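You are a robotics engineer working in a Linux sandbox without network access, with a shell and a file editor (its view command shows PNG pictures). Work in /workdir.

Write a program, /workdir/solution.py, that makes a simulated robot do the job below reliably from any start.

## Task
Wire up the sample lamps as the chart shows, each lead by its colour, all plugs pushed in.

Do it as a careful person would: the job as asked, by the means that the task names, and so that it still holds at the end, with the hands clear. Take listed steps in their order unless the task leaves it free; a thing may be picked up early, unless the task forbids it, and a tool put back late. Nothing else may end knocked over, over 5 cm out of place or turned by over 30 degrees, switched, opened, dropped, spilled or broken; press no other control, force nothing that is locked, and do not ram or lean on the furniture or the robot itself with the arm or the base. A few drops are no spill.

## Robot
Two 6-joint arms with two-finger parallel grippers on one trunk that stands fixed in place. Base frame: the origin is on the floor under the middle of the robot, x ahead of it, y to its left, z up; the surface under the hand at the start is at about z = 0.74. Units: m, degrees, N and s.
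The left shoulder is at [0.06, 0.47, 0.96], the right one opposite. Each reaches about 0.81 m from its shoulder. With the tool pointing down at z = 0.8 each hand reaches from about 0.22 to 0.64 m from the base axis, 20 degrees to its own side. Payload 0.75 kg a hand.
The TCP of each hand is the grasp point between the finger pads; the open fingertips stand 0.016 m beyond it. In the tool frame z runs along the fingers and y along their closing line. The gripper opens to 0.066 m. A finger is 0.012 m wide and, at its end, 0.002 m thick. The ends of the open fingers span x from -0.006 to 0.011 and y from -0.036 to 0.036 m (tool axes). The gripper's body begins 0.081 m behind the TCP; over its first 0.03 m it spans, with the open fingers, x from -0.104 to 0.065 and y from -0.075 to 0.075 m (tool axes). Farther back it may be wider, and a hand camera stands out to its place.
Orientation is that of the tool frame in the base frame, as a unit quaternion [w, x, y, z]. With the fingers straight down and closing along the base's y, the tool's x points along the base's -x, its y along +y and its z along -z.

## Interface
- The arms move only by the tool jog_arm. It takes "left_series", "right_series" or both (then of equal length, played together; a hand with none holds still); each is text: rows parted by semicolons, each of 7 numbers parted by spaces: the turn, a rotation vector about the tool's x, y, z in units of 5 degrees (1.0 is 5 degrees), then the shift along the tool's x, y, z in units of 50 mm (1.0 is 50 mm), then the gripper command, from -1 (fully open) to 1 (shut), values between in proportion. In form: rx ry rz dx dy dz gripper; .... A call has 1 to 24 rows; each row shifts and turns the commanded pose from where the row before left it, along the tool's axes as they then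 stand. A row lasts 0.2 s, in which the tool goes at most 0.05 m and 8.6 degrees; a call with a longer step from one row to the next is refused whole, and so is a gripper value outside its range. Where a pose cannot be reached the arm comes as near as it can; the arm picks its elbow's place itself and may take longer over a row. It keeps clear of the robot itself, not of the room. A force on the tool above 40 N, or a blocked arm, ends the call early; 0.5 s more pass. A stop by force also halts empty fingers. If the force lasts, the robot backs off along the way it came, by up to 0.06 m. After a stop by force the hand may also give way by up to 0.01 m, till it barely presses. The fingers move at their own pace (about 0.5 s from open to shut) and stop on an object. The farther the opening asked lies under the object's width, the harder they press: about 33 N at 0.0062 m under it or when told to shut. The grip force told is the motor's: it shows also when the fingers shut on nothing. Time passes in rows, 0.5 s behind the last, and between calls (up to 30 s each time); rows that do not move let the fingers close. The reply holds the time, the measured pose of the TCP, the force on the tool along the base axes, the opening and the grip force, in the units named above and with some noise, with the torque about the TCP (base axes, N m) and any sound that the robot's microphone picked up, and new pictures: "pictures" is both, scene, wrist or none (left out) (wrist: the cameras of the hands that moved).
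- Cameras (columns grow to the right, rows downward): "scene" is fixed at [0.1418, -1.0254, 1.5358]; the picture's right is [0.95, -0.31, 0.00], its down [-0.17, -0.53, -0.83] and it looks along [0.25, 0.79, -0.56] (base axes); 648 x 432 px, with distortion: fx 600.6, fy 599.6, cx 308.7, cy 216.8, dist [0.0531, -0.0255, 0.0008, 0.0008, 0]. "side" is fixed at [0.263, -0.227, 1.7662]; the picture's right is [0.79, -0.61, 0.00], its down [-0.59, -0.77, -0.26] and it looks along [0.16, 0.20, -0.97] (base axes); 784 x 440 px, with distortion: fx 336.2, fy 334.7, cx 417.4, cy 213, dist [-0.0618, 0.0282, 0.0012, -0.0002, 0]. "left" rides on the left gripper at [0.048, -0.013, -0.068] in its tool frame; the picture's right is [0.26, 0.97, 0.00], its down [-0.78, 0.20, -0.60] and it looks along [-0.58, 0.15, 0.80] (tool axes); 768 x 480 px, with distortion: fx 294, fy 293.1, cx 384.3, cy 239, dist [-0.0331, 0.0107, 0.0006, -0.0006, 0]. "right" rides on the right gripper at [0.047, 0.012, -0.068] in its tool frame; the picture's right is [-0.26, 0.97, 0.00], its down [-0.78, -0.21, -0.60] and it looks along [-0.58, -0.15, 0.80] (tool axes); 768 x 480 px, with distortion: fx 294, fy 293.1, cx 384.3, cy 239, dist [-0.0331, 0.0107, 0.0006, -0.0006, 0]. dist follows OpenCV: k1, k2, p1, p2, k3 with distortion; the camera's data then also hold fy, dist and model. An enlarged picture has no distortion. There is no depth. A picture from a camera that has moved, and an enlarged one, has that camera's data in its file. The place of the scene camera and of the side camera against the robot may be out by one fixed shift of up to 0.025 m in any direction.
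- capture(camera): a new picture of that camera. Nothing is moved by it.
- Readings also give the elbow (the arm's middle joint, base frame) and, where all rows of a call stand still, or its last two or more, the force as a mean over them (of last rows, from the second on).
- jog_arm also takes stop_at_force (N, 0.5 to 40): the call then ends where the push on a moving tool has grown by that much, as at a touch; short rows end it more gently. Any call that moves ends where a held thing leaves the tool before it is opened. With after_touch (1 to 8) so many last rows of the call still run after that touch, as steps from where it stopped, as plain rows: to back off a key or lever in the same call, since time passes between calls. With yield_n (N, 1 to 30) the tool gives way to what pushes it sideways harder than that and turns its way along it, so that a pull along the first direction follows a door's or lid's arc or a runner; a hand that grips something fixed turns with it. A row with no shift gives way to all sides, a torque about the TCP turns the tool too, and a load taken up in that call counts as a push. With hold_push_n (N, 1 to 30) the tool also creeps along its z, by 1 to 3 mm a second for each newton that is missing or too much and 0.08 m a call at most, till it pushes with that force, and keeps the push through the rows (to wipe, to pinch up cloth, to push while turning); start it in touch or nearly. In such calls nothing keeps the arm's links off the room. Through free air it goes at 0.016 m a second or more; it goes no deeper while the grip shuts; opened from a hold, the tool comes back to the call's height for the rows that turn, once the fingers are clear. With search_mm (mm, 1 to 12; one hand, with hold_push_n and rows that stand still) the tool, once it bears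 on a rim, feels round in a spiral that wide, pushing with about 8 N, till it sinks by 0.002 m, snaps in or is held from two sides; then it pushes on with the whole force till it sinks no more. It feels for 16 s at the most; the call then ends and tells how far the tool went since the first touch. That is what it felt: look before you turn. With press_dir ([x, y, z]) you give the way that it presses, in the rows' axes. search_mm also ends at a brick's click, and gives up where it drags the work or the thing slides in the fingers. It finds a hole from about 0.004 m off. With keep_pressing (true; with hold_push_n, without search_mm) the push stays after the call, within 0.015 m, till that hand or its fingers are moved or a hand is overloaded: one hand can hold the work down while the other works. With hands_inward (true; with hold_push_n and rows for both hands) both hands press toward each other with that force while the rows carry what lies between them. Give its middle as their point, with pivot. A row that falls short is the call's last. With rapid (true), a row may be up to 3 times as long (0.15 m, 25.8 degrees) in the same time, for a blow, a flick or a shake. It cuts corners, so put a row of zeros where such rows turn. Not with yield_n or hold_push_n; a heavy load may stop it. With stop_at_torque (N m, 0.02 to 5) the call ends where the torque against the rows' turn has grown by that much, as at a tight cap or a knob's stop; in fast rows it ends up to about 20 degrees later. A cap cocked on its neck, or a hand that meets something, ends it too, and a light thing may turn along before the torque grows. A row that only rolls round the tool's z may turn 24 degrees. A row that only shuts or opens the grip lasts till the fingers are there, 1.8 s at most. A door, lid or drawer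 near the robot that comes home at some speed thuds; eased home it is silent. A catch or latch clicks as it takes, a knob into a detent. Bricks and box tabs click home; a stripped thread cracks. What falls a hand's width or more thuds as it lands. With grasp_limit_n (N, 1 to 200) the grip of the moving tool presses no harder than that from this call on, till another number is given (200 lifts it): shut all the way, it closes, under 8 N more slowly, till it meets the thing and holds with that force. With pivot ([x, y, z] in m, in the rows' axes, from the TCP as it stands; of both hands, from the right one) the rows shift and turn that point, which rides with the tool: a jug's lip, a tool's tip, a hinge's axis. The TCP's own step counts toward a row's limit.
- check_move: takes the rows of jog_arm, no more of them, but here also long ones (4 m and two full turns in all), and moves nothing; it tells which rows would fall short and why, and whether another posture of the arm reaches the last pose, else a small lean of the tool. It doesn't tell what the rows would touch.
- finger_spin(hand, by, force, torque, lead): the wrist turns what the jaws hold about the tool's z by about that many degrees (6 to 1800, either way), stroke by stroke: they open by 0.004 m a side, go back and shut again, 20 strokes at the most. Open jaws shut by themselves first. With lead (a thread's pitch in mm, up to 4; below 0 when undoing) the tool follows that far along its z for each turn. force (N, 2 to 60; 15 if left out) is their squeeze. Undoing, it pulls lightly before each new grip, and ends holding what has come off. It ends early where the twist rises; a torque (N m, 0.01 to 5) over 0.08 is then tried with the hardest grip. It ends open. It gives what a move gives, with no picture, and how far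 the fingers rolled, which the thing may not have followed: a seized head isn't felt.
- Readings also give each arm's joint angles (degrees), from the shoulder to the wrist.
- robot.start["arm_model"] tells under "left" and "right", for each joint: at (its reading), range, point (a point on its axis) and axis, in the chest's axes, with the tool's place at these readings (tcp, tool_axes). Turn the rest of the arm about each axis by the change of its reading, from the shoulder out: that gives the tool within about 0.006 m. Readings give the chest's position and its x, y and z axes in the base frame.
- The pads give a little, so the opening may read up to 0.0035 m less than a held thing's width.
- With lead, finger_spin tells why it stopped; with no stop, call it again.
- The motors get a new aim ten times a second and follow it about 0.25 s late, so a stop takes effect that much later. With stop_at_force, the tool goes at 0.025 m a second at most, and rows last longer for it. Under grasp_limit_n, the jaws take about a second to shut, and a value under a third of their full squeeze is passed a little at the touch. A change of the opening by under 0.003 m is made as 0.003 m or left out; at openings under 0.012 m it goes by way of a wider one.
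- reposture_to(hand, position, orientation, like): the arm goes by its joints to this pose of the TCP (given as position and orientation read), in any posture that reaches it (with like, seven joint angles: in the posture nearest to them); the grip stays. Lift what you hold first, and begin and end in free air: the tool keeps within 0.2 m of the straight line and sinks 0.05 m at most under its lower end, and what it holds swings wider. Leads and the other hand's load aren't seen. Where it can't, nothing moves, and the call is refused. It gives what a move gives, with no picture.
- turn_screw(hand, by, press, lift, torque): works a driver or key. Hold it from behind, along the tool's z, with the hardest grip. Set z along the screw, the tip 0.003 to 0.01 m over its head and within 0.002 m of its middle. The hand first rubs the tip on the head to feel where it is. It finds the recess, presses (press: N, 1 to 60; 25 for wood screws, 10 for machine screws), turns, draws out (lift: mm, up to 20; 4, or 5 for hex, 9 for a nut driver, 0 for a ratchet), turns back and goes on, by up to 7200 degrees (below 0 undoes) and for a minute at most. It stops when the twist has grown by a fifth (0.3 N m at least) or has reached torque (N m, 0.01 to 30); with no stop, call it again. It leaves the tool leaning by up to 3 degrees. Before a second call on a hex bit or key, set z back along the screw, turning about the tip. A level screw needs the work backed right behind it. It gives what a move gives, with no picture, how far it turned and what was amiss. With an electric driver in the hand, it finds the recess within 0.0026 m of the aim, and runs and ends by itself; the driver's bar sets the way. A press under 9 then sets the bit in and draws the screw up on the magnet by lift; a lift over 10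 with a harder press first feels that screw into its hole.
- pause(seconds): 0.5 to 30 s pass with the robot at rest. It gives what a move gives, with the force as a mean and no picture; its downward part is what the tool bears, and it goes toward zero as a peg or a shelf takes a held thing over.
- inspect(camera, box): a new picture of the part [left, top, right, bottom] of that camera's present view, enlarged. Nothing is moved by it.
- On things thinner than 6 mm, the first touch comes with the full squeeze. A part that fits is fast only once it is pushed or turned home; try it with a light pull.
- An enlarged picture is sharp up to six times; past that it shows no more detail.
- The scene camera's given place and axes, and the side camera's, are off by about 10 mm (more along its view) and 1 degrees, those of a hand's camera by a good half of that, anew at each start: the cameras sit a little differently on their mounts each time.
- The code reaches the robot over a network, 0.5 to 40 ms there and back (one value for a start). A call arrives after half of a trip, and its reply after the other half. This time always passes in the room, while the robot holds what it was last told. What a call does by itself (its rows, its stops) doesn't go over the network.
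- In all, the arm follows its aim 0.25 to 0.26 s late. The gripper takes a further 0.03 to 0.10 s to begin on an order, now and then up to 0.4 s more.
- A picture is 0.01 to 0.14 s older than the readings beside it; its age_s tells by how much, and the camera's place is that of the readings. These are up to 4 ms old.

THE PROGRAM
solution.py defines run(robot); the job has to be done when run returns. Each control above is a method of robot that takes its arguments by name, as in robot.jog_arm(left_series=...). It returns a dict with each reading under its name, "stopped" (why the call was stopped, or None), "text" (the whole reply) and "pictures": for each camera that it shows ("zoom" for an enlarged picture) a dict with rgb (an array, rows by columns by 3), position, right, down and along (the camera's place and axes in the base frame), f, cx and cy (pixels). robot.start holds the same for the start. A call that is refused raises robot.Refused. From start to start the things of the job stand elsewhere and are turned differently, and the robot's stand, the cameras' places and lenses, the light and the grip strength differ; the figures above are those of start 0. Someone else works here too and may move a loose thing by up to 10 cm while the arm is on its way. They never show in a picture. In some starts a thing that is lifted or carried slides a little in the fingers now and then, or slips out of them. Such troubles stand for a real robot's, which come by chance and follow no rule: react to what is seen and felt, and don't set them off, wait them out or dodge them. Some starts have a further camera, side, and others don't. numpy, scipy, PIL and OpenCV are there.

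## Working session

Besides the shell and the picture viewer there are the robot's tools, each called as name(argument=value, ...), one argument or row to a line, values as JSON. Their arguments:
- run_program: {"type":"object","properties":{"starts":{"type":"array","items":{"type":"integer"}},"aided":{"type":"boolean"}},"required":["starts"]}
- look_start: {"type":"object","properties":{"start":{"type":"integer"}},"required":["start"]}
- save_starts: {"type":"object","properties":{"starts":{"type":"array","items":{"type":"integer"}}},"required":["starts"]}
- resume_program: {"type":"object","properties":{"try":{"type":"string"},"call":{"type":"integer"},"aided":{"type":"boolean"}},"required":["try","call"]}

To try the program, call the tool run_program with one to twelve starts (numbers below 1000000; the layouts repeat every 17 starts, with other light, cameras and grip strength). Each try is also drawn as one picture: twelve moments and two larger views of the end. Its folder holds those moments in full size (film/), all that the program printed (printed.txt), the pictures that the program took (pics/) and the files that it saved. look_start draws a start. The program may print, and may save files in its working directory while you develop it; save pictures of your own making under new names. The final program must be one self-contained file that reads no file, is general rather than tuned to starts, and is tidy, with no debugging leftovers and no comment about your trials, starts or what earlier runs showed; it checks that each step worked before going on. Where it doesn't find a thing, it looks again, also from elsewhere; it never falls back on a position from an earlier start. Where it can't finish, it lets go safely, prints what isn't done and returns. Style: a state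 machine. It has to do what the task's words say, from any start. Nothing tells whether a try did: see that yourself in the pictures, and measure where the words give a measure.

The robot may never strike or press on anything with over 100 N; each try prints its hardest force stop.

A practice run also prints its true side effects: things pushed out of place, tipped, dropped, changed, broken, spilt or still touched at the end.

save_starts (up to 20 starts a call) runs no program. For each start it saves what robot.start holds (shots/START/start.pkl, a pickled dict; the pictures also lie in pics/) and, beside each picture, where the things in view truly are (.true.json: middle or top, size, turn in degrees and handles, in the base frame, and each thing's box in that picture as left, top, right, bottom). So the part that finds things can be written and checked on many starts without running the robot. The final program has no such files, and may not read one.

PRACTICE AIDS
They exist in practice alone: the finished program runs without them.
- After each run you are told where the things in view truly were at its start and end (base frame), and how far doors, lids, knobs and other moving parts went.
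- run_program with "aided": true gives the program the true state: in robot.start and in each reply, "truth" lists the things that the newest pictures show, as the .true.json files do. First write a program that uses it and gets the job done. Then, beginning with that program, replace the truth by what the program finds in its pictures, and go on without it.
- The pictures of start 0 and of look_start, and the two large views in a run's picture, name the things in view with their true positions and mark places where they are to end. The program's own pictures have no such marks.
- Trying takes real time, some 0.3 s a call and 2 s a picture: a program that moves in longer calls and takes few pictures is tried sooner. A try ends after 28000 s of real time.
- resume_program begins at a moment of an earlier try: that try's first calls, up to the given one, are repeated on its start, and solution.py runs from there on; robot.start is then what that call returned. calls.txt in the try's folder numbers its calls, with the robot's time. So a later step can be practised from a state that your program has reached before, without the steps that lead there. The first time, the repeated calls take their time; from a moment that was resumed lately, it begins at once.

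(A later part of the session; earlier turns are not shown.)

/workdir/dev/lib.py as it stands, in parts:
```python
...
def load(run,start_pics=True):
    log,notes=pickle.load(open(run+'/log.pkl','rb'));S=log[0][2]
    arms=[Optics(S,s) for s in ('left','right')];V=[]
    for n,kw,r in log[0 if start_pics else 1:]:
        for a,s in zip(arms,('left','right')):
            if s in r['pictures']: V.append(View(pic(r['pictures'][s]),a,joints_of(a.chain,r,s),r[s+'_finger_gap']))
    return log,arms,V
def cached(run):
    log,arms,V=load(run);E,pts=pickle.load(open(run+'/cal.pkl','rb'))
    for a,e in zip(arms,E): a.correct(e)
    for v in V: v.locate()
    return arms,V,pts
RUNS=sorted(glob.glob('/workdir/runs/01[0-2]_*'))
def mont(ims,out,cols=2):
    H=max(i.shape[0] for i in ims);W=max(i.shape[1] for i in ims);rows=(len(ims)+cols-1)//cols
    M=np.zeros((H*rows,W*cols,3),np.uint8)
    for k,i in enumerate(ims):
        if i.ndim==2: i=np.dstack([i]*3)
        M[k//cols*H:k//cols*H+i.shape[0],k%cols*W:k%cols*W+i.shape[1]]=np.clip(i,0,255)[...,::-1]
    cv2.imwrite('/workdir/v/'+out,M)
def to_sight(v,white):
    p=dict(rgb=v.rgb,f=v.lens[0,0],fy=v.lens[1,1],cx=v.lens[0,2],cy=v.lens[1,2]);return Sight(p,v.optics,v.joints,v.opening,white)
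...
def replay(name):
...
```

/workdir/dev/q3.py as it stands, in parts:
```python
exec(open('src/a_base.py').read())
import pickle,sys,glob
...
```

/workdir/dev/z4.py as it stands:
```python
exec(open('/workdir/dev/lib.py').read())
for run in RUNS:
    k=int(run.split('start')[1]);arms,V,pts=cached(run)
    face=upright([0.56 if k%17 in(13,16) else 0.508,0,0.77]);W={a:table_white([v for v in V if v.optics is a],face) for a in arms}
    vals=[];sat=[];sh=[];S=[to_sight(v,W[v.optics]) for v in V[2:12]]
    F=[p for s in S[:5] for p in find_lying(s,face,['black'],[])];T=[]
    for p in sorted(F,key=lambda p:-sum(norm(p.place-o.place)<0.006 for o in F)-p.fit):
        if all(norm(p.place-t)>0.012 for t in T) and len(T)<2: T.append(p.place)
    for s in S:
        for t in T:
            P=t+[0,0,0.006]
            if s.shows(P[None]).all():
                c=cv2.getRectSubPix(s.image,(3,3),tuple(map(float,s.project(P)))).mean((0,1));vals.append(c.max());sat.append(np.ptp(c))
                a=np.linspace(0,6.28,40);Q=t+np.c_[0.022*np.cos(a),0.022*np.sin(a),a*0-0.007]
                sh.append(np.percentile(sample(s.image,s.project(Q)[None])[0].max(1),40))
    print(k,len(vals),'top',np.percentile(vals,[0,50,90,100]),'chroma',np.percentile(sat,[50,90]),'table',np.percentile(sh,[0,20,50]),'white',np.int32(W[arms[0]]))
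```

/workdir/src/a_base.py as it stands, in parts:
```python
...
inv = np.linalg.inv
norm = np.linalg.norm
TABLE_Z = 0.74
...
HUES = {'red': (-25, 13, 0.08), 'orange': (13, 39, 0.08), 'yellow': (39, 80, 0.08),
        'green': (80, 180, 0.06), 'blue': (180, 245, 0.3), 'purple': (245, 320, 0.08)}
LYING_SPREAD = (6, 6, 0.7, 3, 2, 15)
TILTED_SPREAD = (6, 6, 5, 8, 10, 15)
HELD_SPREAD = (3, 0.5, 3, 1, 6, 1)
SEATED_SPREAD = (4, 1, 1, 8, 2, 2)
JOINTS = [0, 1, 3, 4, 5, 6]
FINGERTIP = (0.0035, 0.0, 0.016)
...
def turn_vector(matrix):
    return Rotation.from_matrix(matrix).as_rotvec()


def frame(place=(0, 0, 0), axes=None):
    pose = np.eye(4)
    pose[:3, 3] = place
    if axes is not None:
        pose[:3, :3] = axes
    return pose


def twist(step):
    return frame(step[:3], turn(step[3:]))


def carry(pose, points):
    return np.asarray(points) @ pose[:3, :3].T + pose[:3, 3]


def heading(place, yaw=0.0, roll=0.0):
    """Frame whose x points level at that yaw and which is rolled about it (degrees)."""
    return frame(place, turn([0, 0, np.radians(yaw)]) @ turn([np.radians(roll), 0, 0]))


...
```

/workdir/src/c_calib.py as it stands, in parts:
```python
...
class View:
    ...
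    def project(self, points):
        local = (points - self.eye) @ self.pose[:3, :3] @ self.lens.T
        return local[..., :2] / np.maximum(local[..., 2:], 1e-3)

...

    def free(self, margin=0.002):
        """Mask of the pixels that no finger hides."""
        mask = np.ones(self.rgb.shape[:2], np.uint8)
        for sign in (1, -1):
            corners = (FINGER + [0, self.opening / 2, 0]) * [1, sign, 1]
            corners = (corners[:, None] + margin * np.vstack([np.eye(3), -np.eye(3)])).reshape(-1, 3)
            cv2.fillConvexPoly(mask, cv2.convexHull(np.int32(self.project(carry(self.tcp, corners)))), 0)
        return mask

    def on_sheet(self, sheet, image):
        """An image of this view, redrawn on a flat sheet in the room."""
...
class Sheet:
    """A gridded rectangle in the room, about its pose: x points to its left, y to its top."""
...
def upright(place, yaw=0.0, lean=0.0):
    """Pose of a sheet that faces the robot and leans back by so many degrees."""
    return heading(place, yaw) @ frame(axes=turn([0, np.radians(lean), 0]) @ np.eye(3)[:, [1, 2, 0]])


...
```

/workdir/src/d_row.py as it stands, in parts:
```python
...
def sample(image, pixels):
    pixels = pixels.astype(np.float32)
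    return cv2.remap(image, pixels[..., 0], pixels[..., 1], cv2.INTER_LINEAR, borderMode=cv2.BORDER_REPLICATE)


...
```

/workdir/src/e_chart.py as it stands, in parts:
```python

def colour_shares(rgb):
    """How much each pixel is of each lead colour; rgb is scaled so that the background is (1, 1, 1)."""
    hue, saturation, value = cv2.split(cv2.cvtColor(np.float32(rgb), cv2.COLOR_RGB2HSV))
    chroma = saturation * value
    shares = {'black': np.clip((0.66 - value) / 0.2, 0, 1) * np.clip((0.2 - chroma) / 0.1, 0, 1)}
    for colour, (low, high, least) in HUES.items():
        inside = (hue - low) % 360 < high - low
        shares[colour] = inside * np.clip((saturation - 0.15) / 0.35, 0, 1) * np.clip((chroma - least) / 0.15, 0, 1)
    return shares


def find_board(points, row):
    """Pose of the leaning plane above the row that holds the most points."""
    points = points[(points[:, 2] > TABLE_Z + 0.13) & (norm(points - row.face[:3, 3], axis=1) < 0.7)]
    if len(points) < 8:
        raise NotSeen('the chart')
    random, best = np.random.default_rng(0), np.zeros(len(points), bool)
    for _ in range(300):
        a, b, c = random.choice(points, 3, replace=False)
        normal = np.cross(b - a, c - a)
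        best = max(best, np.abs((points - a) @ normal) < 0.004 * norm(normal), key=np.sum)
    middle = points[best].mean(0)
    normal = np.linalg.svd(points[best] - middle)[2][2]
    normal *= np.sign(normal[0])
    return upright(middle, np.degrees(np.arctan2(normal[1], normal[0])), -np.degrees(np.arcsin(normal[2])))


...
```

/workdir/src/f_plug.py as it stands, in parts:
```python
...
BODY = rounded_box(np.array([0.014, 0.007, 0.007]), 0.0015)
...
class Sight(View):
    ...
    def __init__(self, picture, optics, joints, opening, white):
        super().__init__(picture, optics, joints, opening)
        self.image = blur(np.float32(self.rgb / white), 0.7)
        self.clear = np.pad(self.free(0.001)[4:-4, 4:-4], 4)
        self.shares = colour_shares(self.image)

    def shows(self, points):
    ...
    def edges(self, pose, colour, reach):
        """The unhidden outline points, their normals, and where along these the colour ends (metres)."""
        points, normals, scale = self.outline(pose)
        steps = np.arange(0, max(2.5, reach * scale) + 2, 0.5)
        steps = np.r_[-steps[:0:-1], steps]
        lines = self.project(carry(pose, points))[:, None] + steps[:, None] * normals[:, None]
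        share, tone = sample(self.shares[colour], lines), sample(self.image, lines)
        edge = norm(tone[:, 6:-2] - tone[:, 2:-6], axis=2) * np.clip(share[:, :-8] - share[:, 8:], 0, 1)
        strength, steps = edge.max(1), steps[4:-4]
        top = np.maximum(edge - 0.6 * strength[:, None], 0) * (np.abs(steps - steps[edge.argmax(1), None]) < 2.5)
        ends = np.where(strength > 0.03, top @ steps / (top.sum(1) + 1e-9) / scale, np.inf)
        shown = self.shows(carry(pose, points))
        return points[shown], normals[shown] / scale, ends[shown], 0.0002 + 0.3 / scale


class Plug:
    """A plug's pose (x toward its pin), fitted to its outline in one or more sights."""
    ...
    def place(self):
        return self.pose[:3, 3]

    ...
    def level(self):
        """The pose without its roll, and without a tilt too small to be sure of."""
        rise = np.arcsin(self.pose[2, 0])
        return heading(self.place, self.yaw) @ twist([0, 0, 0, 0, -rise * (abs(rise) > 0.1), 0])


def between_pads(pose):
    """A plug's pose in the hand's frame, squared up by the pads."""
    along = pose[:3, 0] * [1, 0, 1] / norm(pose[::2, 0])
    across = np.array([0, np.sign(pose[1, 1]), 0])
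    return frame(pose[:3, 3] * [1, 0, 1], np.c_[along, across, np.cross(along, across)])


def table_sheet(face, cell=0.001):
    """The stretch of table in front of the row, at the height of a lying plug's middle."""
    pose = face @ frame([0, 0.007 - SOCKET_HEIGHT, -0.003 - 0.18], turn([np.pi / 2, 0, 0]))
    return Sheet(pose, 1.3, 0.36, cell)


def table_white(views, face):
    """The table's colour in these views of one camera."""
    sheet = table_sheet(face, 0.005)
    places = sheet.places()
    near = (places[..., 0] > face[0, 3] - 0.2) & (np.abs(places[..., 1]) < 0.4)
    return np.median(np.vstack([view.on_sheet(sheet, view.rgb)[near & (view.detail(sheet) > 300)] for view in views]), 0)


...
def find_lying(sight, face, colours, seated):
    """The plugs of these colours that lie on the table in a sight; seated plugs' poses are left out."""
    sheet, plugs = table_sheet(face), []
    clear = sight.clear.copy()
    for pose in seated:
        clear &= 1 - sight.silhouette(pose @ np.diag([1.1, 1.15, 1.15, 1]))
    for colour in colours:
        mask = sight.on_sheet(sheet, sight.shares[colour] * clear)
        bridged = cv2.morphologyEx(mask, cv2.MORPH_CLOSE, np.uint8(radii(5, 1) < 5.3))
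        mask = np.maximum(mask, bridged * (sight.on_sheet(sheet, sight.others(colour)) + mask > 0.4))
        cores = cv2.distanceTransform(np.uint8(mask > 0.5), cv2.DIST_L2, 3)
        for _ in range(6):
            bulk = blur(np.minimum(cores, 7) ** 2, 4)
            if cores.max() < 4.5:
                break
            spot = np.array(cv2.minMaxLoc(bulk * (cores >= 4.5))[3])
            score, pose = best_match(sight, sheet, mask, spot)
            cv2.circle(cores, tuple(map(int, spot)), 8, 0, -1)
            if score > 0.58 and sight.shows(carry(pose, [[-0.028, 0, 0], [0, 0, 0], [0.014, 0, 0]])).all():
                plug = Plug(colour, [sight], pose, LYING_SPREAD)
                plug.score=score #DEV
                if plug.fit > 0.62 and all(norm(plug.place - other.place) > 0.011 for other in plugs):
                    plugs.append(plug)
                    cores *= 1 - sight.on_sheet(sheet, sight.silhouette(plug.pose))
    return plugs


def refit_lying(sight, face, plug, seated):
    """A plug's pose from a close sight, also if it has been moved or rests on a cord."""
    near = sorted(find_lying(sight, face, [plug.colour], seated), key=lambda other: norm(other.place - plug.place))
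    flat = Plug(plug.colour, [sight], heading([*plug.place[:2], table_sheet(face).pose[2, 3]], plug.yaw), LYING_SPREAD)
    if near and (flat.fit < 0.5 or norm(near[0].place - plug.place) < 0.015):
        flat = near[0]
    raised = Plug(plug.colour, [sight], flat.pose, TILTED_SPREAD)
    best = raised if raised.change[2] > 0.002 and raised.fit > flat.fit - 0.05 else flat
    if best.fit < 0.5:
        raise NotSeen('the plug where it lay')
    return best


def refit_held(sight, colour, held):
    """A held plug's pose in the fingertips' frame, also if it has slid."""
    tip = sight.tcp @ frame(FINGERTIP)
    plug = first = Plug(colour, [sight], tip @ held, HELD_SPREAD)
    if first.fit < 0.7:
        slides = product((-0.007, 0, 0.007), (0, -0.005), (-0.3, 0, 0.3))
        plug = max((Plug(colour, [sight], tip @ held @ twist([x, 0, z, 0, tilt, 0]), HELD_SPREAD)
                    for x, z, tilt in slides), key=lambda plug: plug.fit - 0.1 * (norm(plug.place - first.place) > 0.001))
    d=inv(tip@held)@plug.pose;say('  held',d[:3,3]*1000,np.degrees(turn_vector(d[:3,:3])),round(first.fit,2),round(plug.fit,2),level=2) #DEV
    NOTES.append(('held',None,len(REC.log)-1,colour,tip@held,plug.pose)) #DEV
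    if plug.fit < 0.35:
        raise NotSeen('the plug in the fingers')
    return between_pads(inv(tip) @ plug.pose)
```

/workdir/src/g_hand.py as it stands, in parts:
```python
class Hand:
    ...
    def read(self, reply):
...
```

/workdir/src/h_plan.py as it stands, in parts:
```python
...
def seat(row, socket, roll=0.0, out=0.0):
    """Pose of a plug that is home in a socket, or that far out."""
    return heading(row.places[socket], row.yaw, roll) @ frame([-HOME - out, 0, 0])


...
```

```bash
cd /workdir && sed -i 's/^    print(k,len(vals)/    if not vals: print(k,"none",len(F),len(V),W[arms[0]]);continue\n    print(k,len(vals)/' dev/z4.py && python3 dev/z4.py 2>&1 | tail -17
```

```text
102 14 top [0.28 0.39 0.61 0.63] chroma [0.   0.01] table [0.61 0.78 0.91] white [148 145 146]
103 14 top [0.31 0.38 0.43 0.52] chroma [0.01 0.01] table [0.63 0.67 0.8 ] white [147 141 141]
104 none 0 22 [129. 127. 129.]
105 12 top [0.32 0.4  0.62 0.67] chroma [0.01 0.02] table [0.67 0.8  0.85] white [142 139 138]
106 13 top [0.34 0.43 0.58 0.65] chroma [0.01 0.01] table [0.64 0.86 0.91] white [168 160 160]
107 13 top [0.27 0.34 0.44 0.53] chroma [0.01 0.01] table [0.33 0.75 0.82] white [137 136 134]
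108 15 top [0.3  0.4  0.55 0.58] chroma [0.01 0.01] table [0.56 0.74 0.9 ] white [132 127 128]
109 none 0 22 [154. 147. 145.]
110 13 top [0.28 0.36 0.42 0.46] chroma [0.01 0.01] table [0.66 0.74 0.83] white [137 140 145]
111 11 top [0.32 0.48 0.55 0.56] chroma [0.01 0.02] table [0.7  0.91 1.  ] white [144 140 139]
112 14 top [0.28 0.33 0.43 0.52] chroma [0.01 0.01] table [0.54 0.69 0.72] white [127 131 136]
113 7 top [0.36 0.4  0.62 0.64] chroma [0.01 0.01] table [0.67 0.89 0.91] white [151 154 155]
114 10 top [0.42 0.47 0.55 0.6 ] chroma [0.02 0.02] table [0.94 0.97 1.01] white [136 131 130]
115 14 top [0.31 0.37 0.54 0.66] chroma [0.01 0.02] table [0.51 0.7  0.77] white [131 131 134]
116 none 0 22 [148. 147. 150.]
117 10 top [0.38 0.5  0.64 0.68] chroma [0.01 0.01] table [0.86 0.97 1.04] white [130 125 126]
118 none 0 22 [137. 131. 133.]
```

```bash
cd /workdir && cat > dev/z5.py <<'EOF'
exec(open('/workdir/dev/lib.py').read())
ims=[]
for k in (104,109,116,118):
    run=glob.glob(f'/workdir/runs/01[0-2]_start{k}')[0];arms,V,pts=cached(run)
    face=upright([0.56 if k%17 in(13,16) else 0.508,0,0.77]);W=table_white([v for v in V if v.optics is arms[0]],face)
    s=to_sight(V[5],W);ims.append(s.rgb[::-1,::-1][120:])
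mont(ims,'m1.png',2)
EOF
python3 dev/z5.py
```

```text
(no output)
```

View /workdir/v/m1.png

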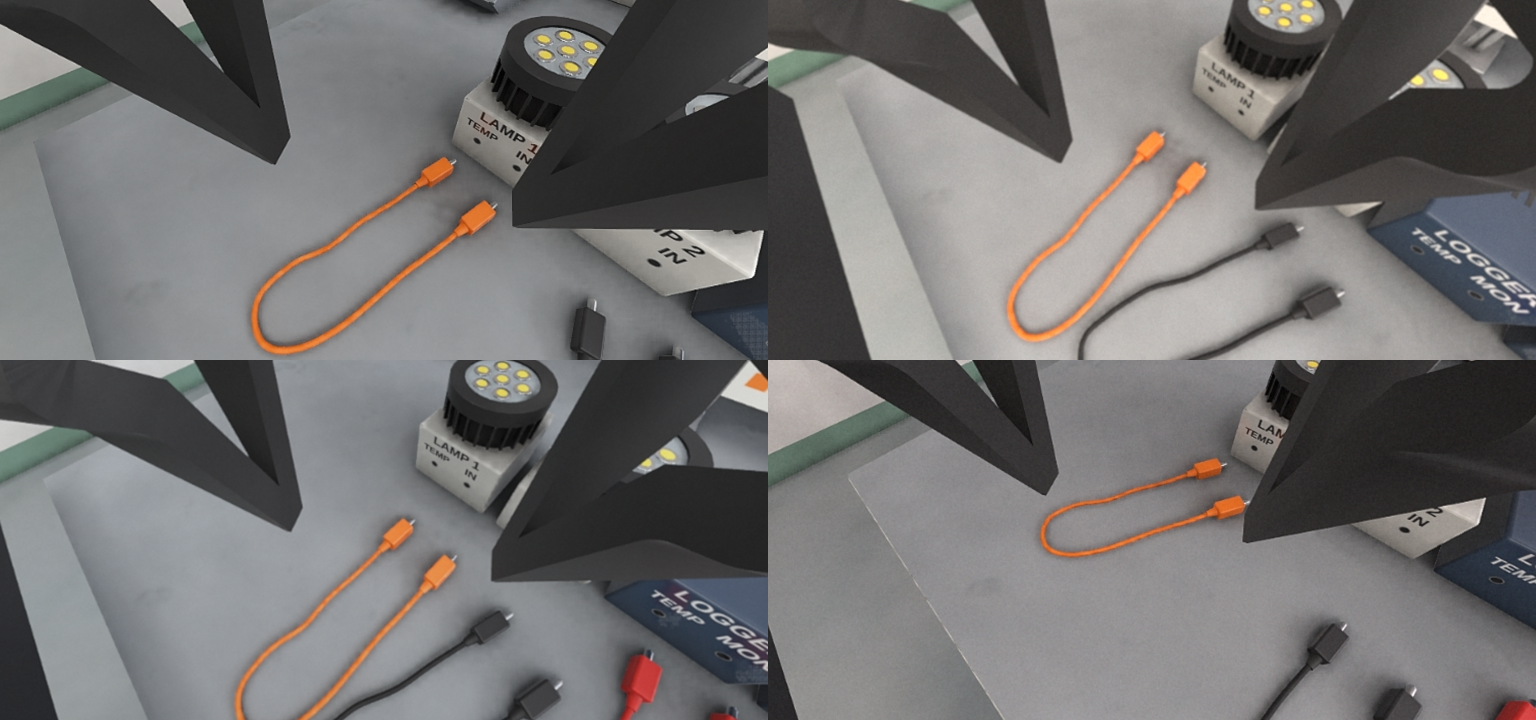

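```bash
cd /workdir && cat > dev/z5.py <<'EOF'
exec(open('/workdir/dev/lib.py').read())
ims=[]
for k in (109,116):
    run=glob.glob(f'/workdir/runs/01[0-2]_start{k}')[0];arms,V,pts=cached(run)
    face=upright([0.56 if k%17 in(13,16) else 0.508,0,0.77]);W=table_white([v for v in V if v.optics is arms[0]],face)
    s=to_sight(V[5],W);ims.append(s.shares['black'][::-1,::-1][120:]*255)
    print(k,[(p.colour,np.int32(p.place*1000),round(p.score,2),round(p.fit,2)) for p in find_lying(s,face,['black','orange'],[])])
    sh=table_sheet(face);ims.append(s.on_sheet(sh,s.shares['black']*s.clear)[:,100:868]*255)
mont(ims,'m1.png',2)
EOF
python3 dev/z5.py
```

```text
109 [('orange', array([420, 312, 747], dtype=int32), 0.86, np.float64(0.95)), ('orange', array([426, 260, 747], dtype=int32), 0.86, np.float64(0.95))]
116 [('orange', array([431, 302, 747], dtype=int32), 0.9, np.float64(0.98)), ('orange', array([430, 250, 747], dtype=int32), 0.89, np.float64(0.99))]
```

View /workdir/v/m1.png

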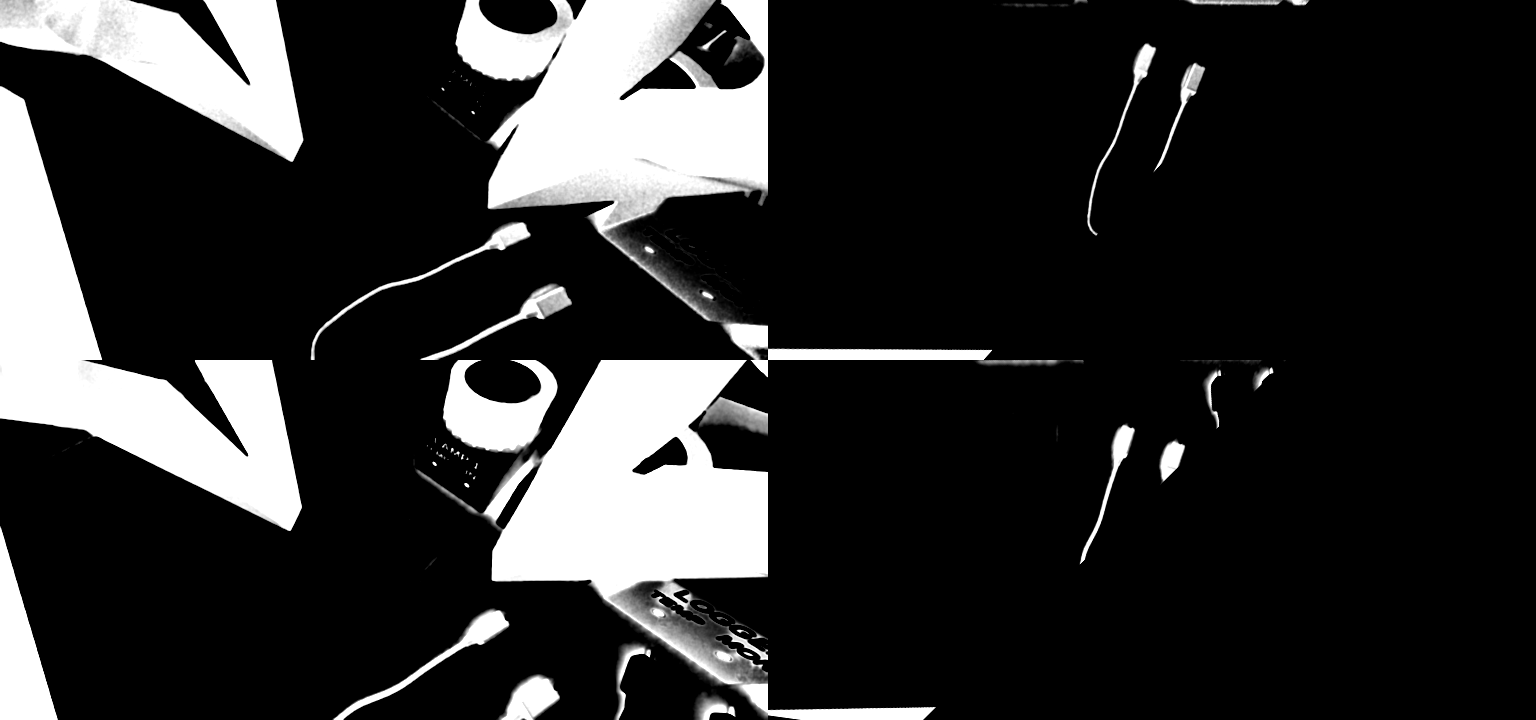

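```bash
cd /workdir && python3 - <<'EOF'
p='src/e_chart.py';s=open(p).read()
old=s[s.index('def colour_shares'):s.index('def find_board')]
new='''def colour_shares(rgb, light=1.0):
    """How much each pixel is of each lead colour. In rgb a lit background is (1, 1, 1); light is its local level."""
    hue, saturation, value = cv2.split(cv2.cvtColor(np.float32(rgb), cv2.COLOR_RGB2HSV))
    chroma = saturation * value
    shares = {'black': np.clip((0.72 - value / light) / 0.2, 0, 1) * np.clip((0.36 - saturation) / 0.2, 0, 1)}
    for colour, (low, high, least) in HUES.items():
        inside = (hue - low) % 360 < high - low
        shares[colour] = inside * np.clip((saturation - 0.15) / 0.35, 0, 1) * np.clip((chroma - least) / 0.15, 0, 1)
    return shares


'''
s=s.replace(old,new);open(p,'w').write(s)
p='src/f_plug.py';s=open(p).read()
s=s.replace('''        self.shares = colour_shares(self.image)
''','''        value, span = self.image.max(2), round(0.04 * self.lens[0, 0] / (self.eye[2] - TABLE_Z))
        light = cv2.morphologyEx(value, cv2.MORPH_CLOSE, np.ones((span, span)))
        self.shares = colour_shares(self.image, np.clip(light, 0.6, 1.05))
        self.tints = {**self.shares, 'black': -np.log(value + np.ptp(self.image, axis=2) + 0.05)}
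''')
s=s.replace("share, tone = sample(self.shares[colour], lines), sample(self.image, lines)","tint, tone = sample(self.tints[colour], lines), sample(self.image, lines)")
s=s.replace("np.clip(share[:, :-8] - share[:, 8:], 0, 1)","np.clip(tint[:, :-8] - tint[:, 8:], 0, 1)")
s=s.replace('''        cores = cv2.distanceTransform(np.uint8(mask > 0.5), cv2.DIST_L2, 3)
        for _ in range(6):''','''        cores = cv2.distanceTransform(np.pad(np.uint8(mask > 0.5)[1:-1, 1:-1], 1), cv2.DIST_L2, 3)
        cores[cv2.dilate(cores, np.ones((31, 31))) > 20] = 0
        for _ in range(10):''')
s=s.replace('''Sheet(pose, 1.3, 0.36, cell)''','''Sheet(pose, 1.3, 0.36, cell)''')
open(p,'w').write(s)
EOF
cat > dev/z5.py <<'EOF'
exec(open('/workdir/dev/lib.py').read())
t0=time.time()
for run in RUNS:
    k=int(run.split('start')[1]);arms,V,pts=cached(run)
    face=upright([0.56 if k%17 in(13,16) else 0.508,0,0.77]);W=table_white([v for v in V if v.optics is arms[0]],face)
    F=[p for i in (2,4,5,8,11) for p in find_lying(to_sight(V[i],W),face,['black'],[])];G=[]
    for p in F:
        for g in G:
            if norm(g[0].place-p.place)<0.011: g.append(p);break
        else: G.append([p])
    print(k,' || '.join(f"{np.int32(g[0].place[:2]*1000)} n{len(g)} sd{np.std([p.place for p in g],0).max()*1000:.1f} yaw±{np.std([p.yaw for p in g]):.1f} sc{min(p.score for p in g):.2f} fit{min(p.fit for p in g):.2f}" for g in G))
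print(time.time()-t0)
EOF
python3 dev/z5.py; pkill -f nothing; grep -n "def table_sheet" -A4 src/f_plug.py
```

```text
102 [425 188] n3 sd0.2 yaw±0.6 sc0.78 fit0.73 || [409 239] n5 sd0.2 yaw±71.5 sc0.66 fit0.74
103 [441 226] n4 sd0.3 yaw±0.3 sc0.84 fit0.81 || [461 274] n4 sd0.3 yaw±0.4 sc0.83 fit0.67
104 [455  78] n1 sd0.0 yaw±0.0 sc0.83 fit0.80 || [443 127] n1 sd0.0 yaw±0.0 sc0.80 fit0.91
105 [414 184] n3 sd0.3 yaw±0.7 sc0.72 fit0.76 || [435 136] n2 sd0.5 yaw±0.7 sc0.78 fit0.66
106 [415 170] n3 sd0.3 yaw±0.3 sc0.70 fit0.84 || [406 219] n4 sd0.3 yaw±0.8 sc0.74 fit0.84
107 [440 217] n4 sd0.5 yaw±78.0 sc0.72 fit0.75 || [454 268] n3 sd0.3 yaw±0.3 sc0.83 fit0.87
108 [425 212] n5 sd0.4 yaw±71.3 sc0.68 fit0.64 || [425 265] n5 sd0.5 yaw±71.9 sc0.75 fit0.80
109 [424 123] n3 sd0.5 yaw±1.5 sc0.76 fit0.80 || [444 173] n3 sd0.4 yaw±0.5 sc0.83 fit0.76
110 [455 230] n4 sd0.3 yaw±0.9 sc0.80 fit0.86 || [442 281] n4 sd0.3 yaw±0.7 sc0.80 fit0.85
111 [398 250] n4 sd0.2 yaw±0.2 sc0.77 fit0.86 || [384 300] n3 sd0.3 yaw±0.3 sc0.81 fit0.94
112 [466 185] n5 sd0.4 yaw±1.2 sc0.64 fit0.78 || [471 236] n4 sd0.3 yaw±0.6 sc0.82 fit0.90
113 [425 204] n4 sd0.2 yaw±0.9 sc0.75 fit0.78 || [420 152] n4 sd0.2 yaw±1.3 sc0.63 fit0.70
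114 [365 230] n4 sd0.3 yaw±0.2 sc0.79 fit0.92 || [358 281] n4 sd0.2 yaw±0.2 sc0.82 fit0.85
115 [522  92] n4 sd0.4 yaw±75.6 sc0.63 fit0.71 || [493 137] n3 sd0.2 yaw±0.2 sc0.85 fit0.91
116 [407 143] n2 sd0.2 yaw±0.9 sc0.70 fit0.80 || [422 194] n2 sd0.1 yaw±0.4 sc0.82 fit0.71
117 [385 297] n4 sd0.3 yaw±0.6 sc0.63 fit0.89 || [383 245] n3 sd0.2 yaw±0.1 sc0.77 fit0.95
118 [431  74] n2 sd0.3 yaw±3.2 sc0.69 fit0.65 || [441 125] n3 sd0.3 yaw±1.1 sc0.65 fit0.64
25.793782234191895
136:def table_sheet(face, cell=0.001):
137-    """The stretch of table in front of the row, at the height of a lying plug's middle."""
138-    pose = face @ frame([0, 0.007 - SOCKET_HEIGHT, -0.003 - 0.18], turn([np.pi / 2, 0, 0]))
139-    return Sheet(pose, 1.3, 0.36, cell)
140-
```

```bash
cd /workdir && python3 - <<'EOF'
p='src/f_plug.py';s=open(p).read()
s=s.replace('''                plug = Plug(colour, [sight], pose, LYING_SPREAD)
''','''                plug = best_plug(colour, sight, (pose, pose @ heading([0, 0, 0], 180)), LYING_SPREAD)
''')
s=s.replace('''def between_pads(pose):''','''def best_plug(colour, sight, guesses, spread):
    return max((Plug(colour, [sight], guess, spread) for guess in guesses), key=lambda plug: plug.fit)


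def between_pads(pose):''')
s=s.replace("raised.fit > flat.fit - 0.05","raised.fit > flat.fit + 0.1")
a=s.index('def refit_held')
s=s[:a]+'''def refit_held(sight, colour, held):
    """A held plug's pose in the fingertips' frame: about as before, unless the sight shows that it has slid."""
    tip = sight.tcp @ frame(FINGERTIP)
    plug = first = Plug(colour, [sight], tip @ held, HELD_SPREAD, reach=0.002)
    if first.fit < 0.55:
        slides = product((-0.007, 0, 0.007), (0.004, 0, -0.005), (-0.3, 0, 0.3))
        slid = best_plug(colour, sight, [tip @ held @ twist([x, 0, z, 0, tilt, 0]) for x, z, tilt in slides], SLID_SPREAD)
        plug = slid if slid.fit > first.fit + 0.15 else first
    d=inv(tip@held)@plug.pose;say('  held',d[:3,3]*1000,np.degrees(turn_vector(d[:3,:3])),round(first.fit,2),round(plug.fit,2),level=2) #DEV
    NOTES.append(('held',None,len(REC.log)-1,colour,tip@held,plug.pose)) #DEV
    return between_pads(inv(tip) @ plug.pose)
'''
open(p,'w').write(s)
p='src/a_base.py';s=open(p).read()
s=s.replace("HELD_SPREAD = (3, 0.5, 3, 1, 6, 1)\n","HELD_SPREAD = (0.7, 0.5, 0.7, 1, 1.5, 1)\nSLID_SPREAD = (3, 0.5, 3, 1, 6, 1)\n")
open(p,'w').write(s)
EOF
cat > dev/z6.py <<'EOF'
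exec(open('/workdir/dev/lib.py').read())
class REC: log=[0]
NOTES=[];OUT=[]
def say(*a,level=0): OUT.append(a)
D=[];ims=[]
for run in sys.argv[1:]:
    log,notes,row,wanted,sight,lines=replay(run);last=None
    for n in notes:
        if n[0]=='held':
            s=sight(n[2]);tip=s.tcp@frame(FINGERTIP)
            if last and n[2]-last<12 : last=n[2];continue
            last=n[2];h=refit_held(s,n[3],inv(tip)@n[4]);_,d,r,f0,f1=OUT[-1]
            D.append([d[0],d[2],r[1],f1,n[3]=='black'])
            if n[3]=='black' or f0<0.5 or abs(d[0])>2 or abs(d[2])>1.5: print(run[-3:],n[2],n[3],d[::2],round(r[1],1),f0,f1)
        if n[0]=='seated':
            p=Plug(n[3],[sight(n[2])],n[4],SEATED_SPREAD)
            if n[3]=='black' or p.fit<0.8: print('   seated',run[-3:],n[2],n[3],p.change[:3]*1000,round(p.fit,2))
D=np.array(D);print(len(D),np.median(D[:,:4],0),np.percentile(np.abs(D[:,:3]),[50,90],axis=0))
EOF
python3 dev/z6.py 016_start119 016_start125 016_start127 016_start132; python3 dev/z5.py | grep -c 'yaw±[0-9][0-9]'
```

```text
119 148 black [0.5  0.36] 0.9 0.22 0.22
119 228 black [ 4.93 -3.05] -4.9 0.47 0.62
   seated 119 245 black [5.16 0.31 0.67] 0.22
119 258 black [1.3  0.89] 0.8 0.67 0.67
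   seated 119 267 black [ 1.31  0.35 -1.88] 0.86
119 386 yellow [-0.53 -8.31] 6.1 0.29 0.67
125 101 black [0.6 0.4] 0.9 0.36 0.36
125 117 black [0.58 0.1 ] 1.4 0.58 0.58
125 133 green [0.85 0.29] 1.2 0.47 0.47
125 198 black [0.62 0.06] 1.5 0.4 0.4
125 328 black [ 0.55 -0.16] 0.6 0.71 0.71
127 59 black [ 2.81 -1.85] -0.9 0.36 0.51
127 96 blue [4.58 0.96] 0.4 0.24 0.4
127 112 green [ 2.77 -1.77] -0.1 0.4 0.56
127 196 black [ 5.4  -3.48] -4.8 0.4 0.71
127 383 black [0.75 0.15] 1.4 0.62 0.62
   seated 127 392 black [ 1.35  0.51 -1.48] 0.91
127 420 black [ 5.55 -3.33] -7.8 0.42 0.64
127 436 black [ 5.73 -4.01] -5.0 0.33 0.69
132 175 black [1.17 0.77] 0.9 0.56 0.56
   seated 132 183 black [ 1.63  0.76 -1.74] 0.87
132 248 red [ 5.27 -3.15] -5.1 0.51 0.67
62 [0.6  0.27 0.68 0.69] [[0.6  0.38 0.8 ]
 [2.81 1.84 1.61]]
1
```

```bash
cd /workdir && cat > dev/z7.py <<'EOF'
exec(open('/workdir/dev/lib.py').read())
S=[]
for run in ('016_start119','016_start125','016_start127','016_start132'):
    log,notes,row,wanted,sight,lines=replay(run)
    for n in notes:
        if n[0]=='seated': S.append((run,sight(n[2]),n[3],n[5],'s'))
        if n[0]=='held' and (run[-3:],n[2]) not in(('119',386),('127',96)) and not(run[-3:]=='127' and 280<n[2]<320): S.append((run,sight(n[2]),n[3],n[4],'h'))
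# mean signed residual (mm) by part of the outline
import collections
R=collections.defaultdict(list)
for run,s,c,pose,k in S:
    p=Plug(c,[s],pose,(0.7,0.5,0.7,1,1.5,1),reach=0.002);P,N,E,_=s.edges(p.pose,c,0.001)
    for q,e in zip(P,E):
        if not np.isfinite(e): continue
        part='boot%d'%(q[0]<-0.0195) if q[0]<-0.0141 else 'nose' if q[0]>0.0125 else 'rear' if q[0]<-0.0125 else 'top' if q[2]>0 else 'bottom'
        R[k,'black' if c=='black' else 'col',part].append(e*1000)
for k in sorted(R): print(k,len(R[k]),np.percentile(R[k],[25,50,75]))
EOF
python3 dev/z7.py
```

```text
('h', 'black', 'boot0') 4 [-0.15 -0.11 -0.08]
('h', 'black', 'boot1') 81 [-0.36 -0.17 -0.06]
('h', 'black', 'bottom') 55 [-0.72 -0.53 -0.27]
('h', 'black', 'nose') 74 [-0.21 -0.09  0.01]
('h', 'black', 'rear') 156 [-0.32 -0.18 -0.07]
('h', 'black', 'top') 66 [-0.27 -0.18 -0.1 ]
('h', 'col', 'boot0') 10 [-0.03  0.01  0.03]
('h', 'col', 'boot1') 328 [-0.16 -0.09 -0.02]
('h', 'col', 'bottom') 234 [-0.08  0.02  0.08]
('h', 'col', 'nose') 481 [-0.12 -0.03  0.03]
('h', 'col', 'rear') 631 [-0.19 -0.08  0.03]
('h', 'col', 'top') 203 [-0.11 -0.02  0.06]
('s', 'black', 'boot0') 3 [-0.09 -0.01  0.05]
('s', 'black', 'boot1') 29 [-0.09 -0.05  0.02]
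('s', 'black', 'bottom') 89 [-0.82 -0.76 -0.63]
('s', 'black', 'nose') 49 [-0.23 -0.09  0.01]
('s', 'black', 'rear') 38 [-0.32 -0.23 -0.1 ]
('s', 'black', 'top') 87 [-0.33 -0.21 -0.15]
('s', 'col', 'boot0') 48 [0.05 0.12 0.23]
('s', 'col', 'boot1') 364 [-0.06  0.01  0.08]
('s', 'col', 'bottom') 1028 [-0.05  0.02  0.07]
('s', 'col', 'nose') 580 [-0.12 -0.01  0.05]
('s', 'col', 'rear') 538 [-0.17 -0.01  0.1 ]
('s', 'col', 'top') 1023 [-0.04  0.02  0.07]
```

```bash
cd /workdir && python3 - <<'EOF'
p='src/f_plug.py';s=open(p).read()
s=s.replace("ends[shown], 0.0002 + 0.3 / scale","ends[shown], (0.0004 if colour == 'black' else 0.0002) + 0.3 / scale")
open(p,'w').write(s)
p='dev/z6.py';s=open(p).read()
s=s.replace("print(run[-3:],n[2],n[3],d[::2],round(r[1],1),f0,f1)","print(run[-3:],n[2],n[3],d[::2],round(r[1],1),f0,f1)\n            if abs(d[0])>2 or f0<0.5: ims.append(crop(s,[n[4],NOTES[-1][5]],f'{run[-3:]}:{n[2]}',n[3]))")
s=s.replace("D=[];","""def crop(s,poses,t,colour):
    c=s.project(carry(s.tcp,[0.0035,0,0.02]));R=60;k=2.5
    im=cv2.resize(cv2.getRectSubPix(s.rgb,(2*R,2*R),tuple(map(float,c))),None,fx=k,fy=k,interpolation=cv2.INTER_CUBIC)
    im=np.uint8(255*(im/255)**0.7)
    for pose,col in zip(poses,((0,255,255),(255,0,255))):
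        for u in s.project(carry(pose,s.edges(pose,colour,0.001)[0])): cv2.circle(im,tuple(np.int32(np.round((u-c+R)*k-0.5))),1,col,-1)
    im=im[::-1,::-1].copy();cv2.putText(im,t,(5,20),0,0.6,(255,255,0),2);return im
D=[];""")+"mont(ims[:12],'m1.png',4)\n"
open(p,'w').write(s)
EOF
python3 dev/z6.py 016_start119 016_start125 016_start127 016_start132
```

```text
119 148 black [0.35 0.33] 0.4 0.24 0.24
119 228 black [0.54 0.37] 0.4 0.6 0.6
   seated 119 245 black [5.4  0.29 0.52] 0.27
119 258 black [0.92 0.83] 0.2 0.8 0.8
   seated 119 267 black [ 0.56  0.26 -1.14] 0.97
119 386 yellow [-0.53 -8.31] 6.1 0.29 0.67
125 101 black [0.41 0.33] 0.4 0.4 0.4
125 117 black [0.37 0.11] 0.8 0.64 0.64
125 133 green [0.85 0.29] 1.2 0.47 0.47
125 198 black [0.35 0.12] 0.6 0.44 0.44
125 328 black [0.34 0.  ] 0.4 0.84 0.84
127 59 black [0.24 0.01] 0.6 0.42 0.42
127 96 blue [4.58 0.96] 0.4 0.24 0.4
127 112 green [ 2.77 -1.77] -0.1 0.4 0.56
127 196 black [0.56 0.25] 0.4 0.64 0.64
127 383 black [0.5 0.2] 0.7 0.67 0.67
   seated 127 392 black [ 0.74  0.42 -0.9 ] 1.0
127 420 black [ 5.66 -3.43] -9.1 0.49 0.69
127 436 black [0.46 0.19] 0.4 0.6 0.6
132 175 black [0.79 0.69] 0.1 0.69 0.69
   seated 132 183 black [ 0.87  0.55 -0.98] 0.93
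132 248 red [ 5.27 -3.15] -5.1 0.51 0.67
62 [0.52 0.28 0.56 0.69] [[0.53 0.34 0.63]
 [1.1  0.95 1.5 ]]
```

View /workdir/v/m1.png

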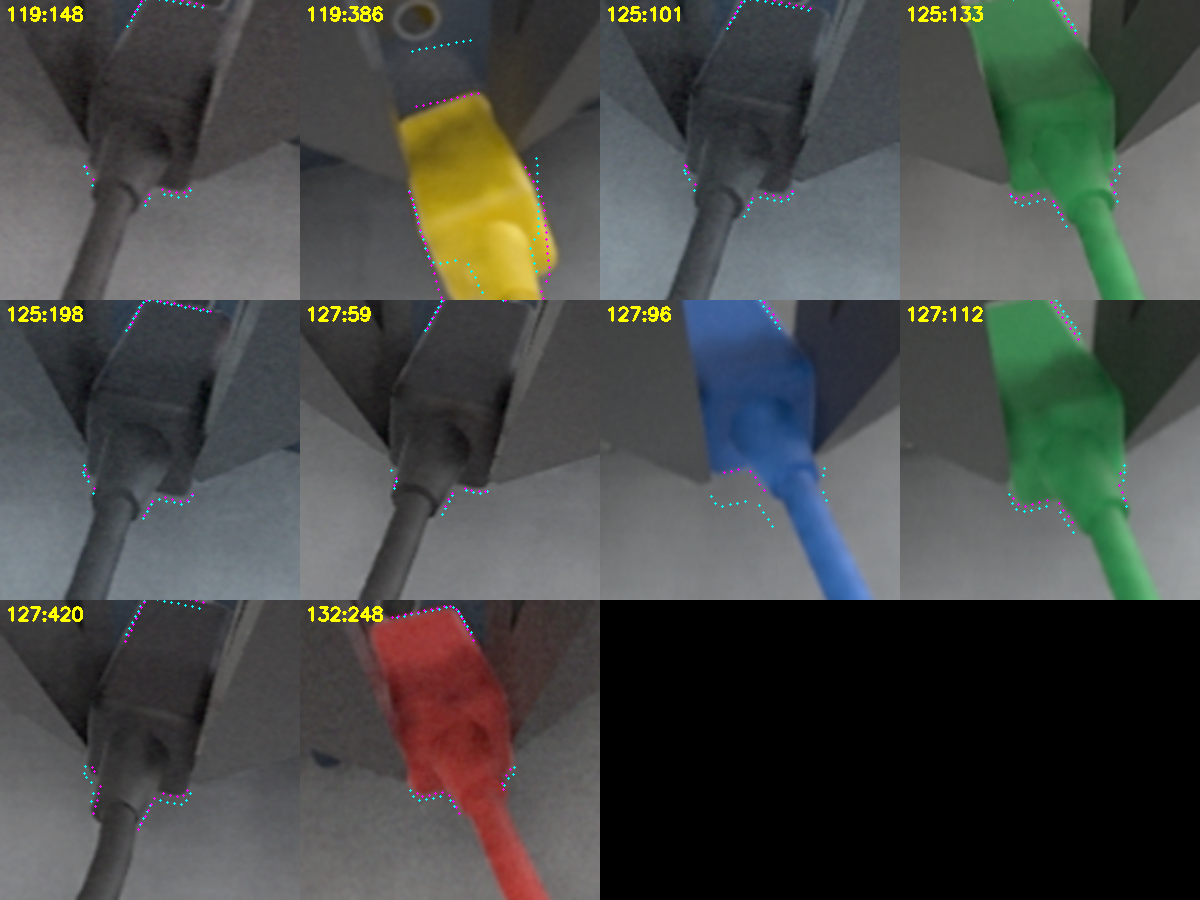

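```bash
cd /workdir && python3 - <<'EOF'
p='src/c_calib.py';s=open(p).read()
s=s.replace('''    def free(self, margin=0.002):
        """Mask of the pixels that no finger hides."""
        mask = np.ones(self.rgb.shape[:2], np.uint8)
        for sign in (1, -1):''','''    def free(self, margin=0.002, fingers=(1, -1)):
        """Mask of the pixels that no finger hides."""
        mask = np.ones(self.rgb.shape[:2], np.uint8)
        for sign in fingers:''')
open(p,'w').write(s)
p='src/f_plug.py';s=open(p).read()
old=s[s.index("    plug = first = Plug(colour, [sight], tip @ held"):s.index("    d=inv(tip@held)")]
new='''    if colour != 'black':
        sight.clear = sight.free(0.001, [np.sign(sight.optics.mount[1, 3])])
    plug = Plug(colour, [sight], tip @ held, HELD_SPREAD, reach=0.002)
    first=plug #DEV
    if plug.fit < 0.6:
        slides = product((-0.007, 0, 0.007), (0.004, 0, -0.005), (-0.3, 0, 0.3))
        slid = best_plug(colour, sight, [plug.pose @ twist([x, 0, z, 0, tilt, 0]) for x, z, tilt in slides], SLID_SPREAD)
        pixels = norm(sight.project(carry(slid.pose, BODY)) - sight.project(carry(plug.pose, BODY)), axis=1).mean()
        if pixels > 4 and slid.fit > plug.fit + 0.15:
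            plug = slid
'''
s=s.replace(old,new);open(p,'w').write(s)
EOF
python3 dev/z6.py 016_start119 016_start125 016_start127 016_start132 | grep -v seated
```

```text
119 148 black [0.35 0.33] 0.4 0.24 0.24
119 228 black [0.54 0.37] 0.4 0.6 0.6
119 258 black [0.92 0.83] 0.2 0.8 0.8
119 386 yellow [-1.45 -7.21] 7.1 0.29 0.76
125 101 black [0.41 0.33] 0.4 0.4 0.4
125 117 black [0.37 0.11] 0.8 0.64 0.64
125 198 black [0.35 0.12] 0.6 0.44 0.44
125 328 black [0.34 0.  ] 0.4 0.84 0.84
127 59 black [0.24 0.01] 0.6 0.42 0.42
127 96 blue [4.69 0.73] 0.1 0.33 0.71
127 196 black [0.56 0.25] 0.4 0.64 0.64
127 383 black [0.5 0.2] 0.7 0.67 0.67
127 420 black [0.59 0.47] 0.2 0.49 0.49
127 436 black [0.46 0.19] 0.4 0.6 0.6
132 175 black [0.79 0.69] 0.1 0.69 0.69
62 [0.49 0.29 0.59 0.92] [[0.51 0.31 0.61]
 [0.98 0.73 1.29]]
```

```bash
cd /workdir && cat > dev/z8.py <<'EOF'
exec(open('/workdir/dev/lib.py').read())
ims=[]
for a in sys.argv[1:]:
    run,i,k=a.split(':');log,notes,row,wanted,sight,lines=replay(run);s=sight(int(i));k=int(k)
    p=Plug(wanted[k],[s],seat(row,k),SEATED_SPREAD);c=s.project(seat(row,k)[:3,3]);R=50;z=3
    im=cv2.resize(cv2.getRectSubPix(s.rgb,(2*R,2*R),tuple(map(float,c))),None,fx=z,fy=z,interpolation=cv2.INTER_CUBIC);im=np.uint8(255*(im/255)**0.7)
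    for pose,col in zip((seat(row,k),p.pose),((0,255,255),(255,0,255))):
        for u in s.project(carry(pose,s.edges(pose,'black',0.001)[0]))[::2]: cv2.circle(im,tuple(np.int32(np.round((u-c+R)*z-0.5))),1,col,-1)
    im=im[::-1,::-1].copy();cv2.putText(im,f'{run[-3:]}:{i} {p.fit:.2f} {p.change[0]*1000:.1f}',(5,20),0,0.6,(255,255,0),2);ims.append(im)
mont(ims,'m1.png',4)
EOF
python3 dev/z8.py 016_start119:245:4 016_start119:437:4 016_start119:439:4 016_start125:453:4; python3 - <<'EOF'
import pickle
log,n=pickle.load(open('/workdir/runs/016_start119/log.pkl','rb'));print([(i,list(log[i][2]['pictures'])) for i in range(430,446) if log[i][2]['pictures']])
EOF
```

```text
[(431, ['right']), (433, ['left']), (435, ['right']), (437, ['left']), (439, ['left']), (442, ['right']), (444, ['right'])]
```

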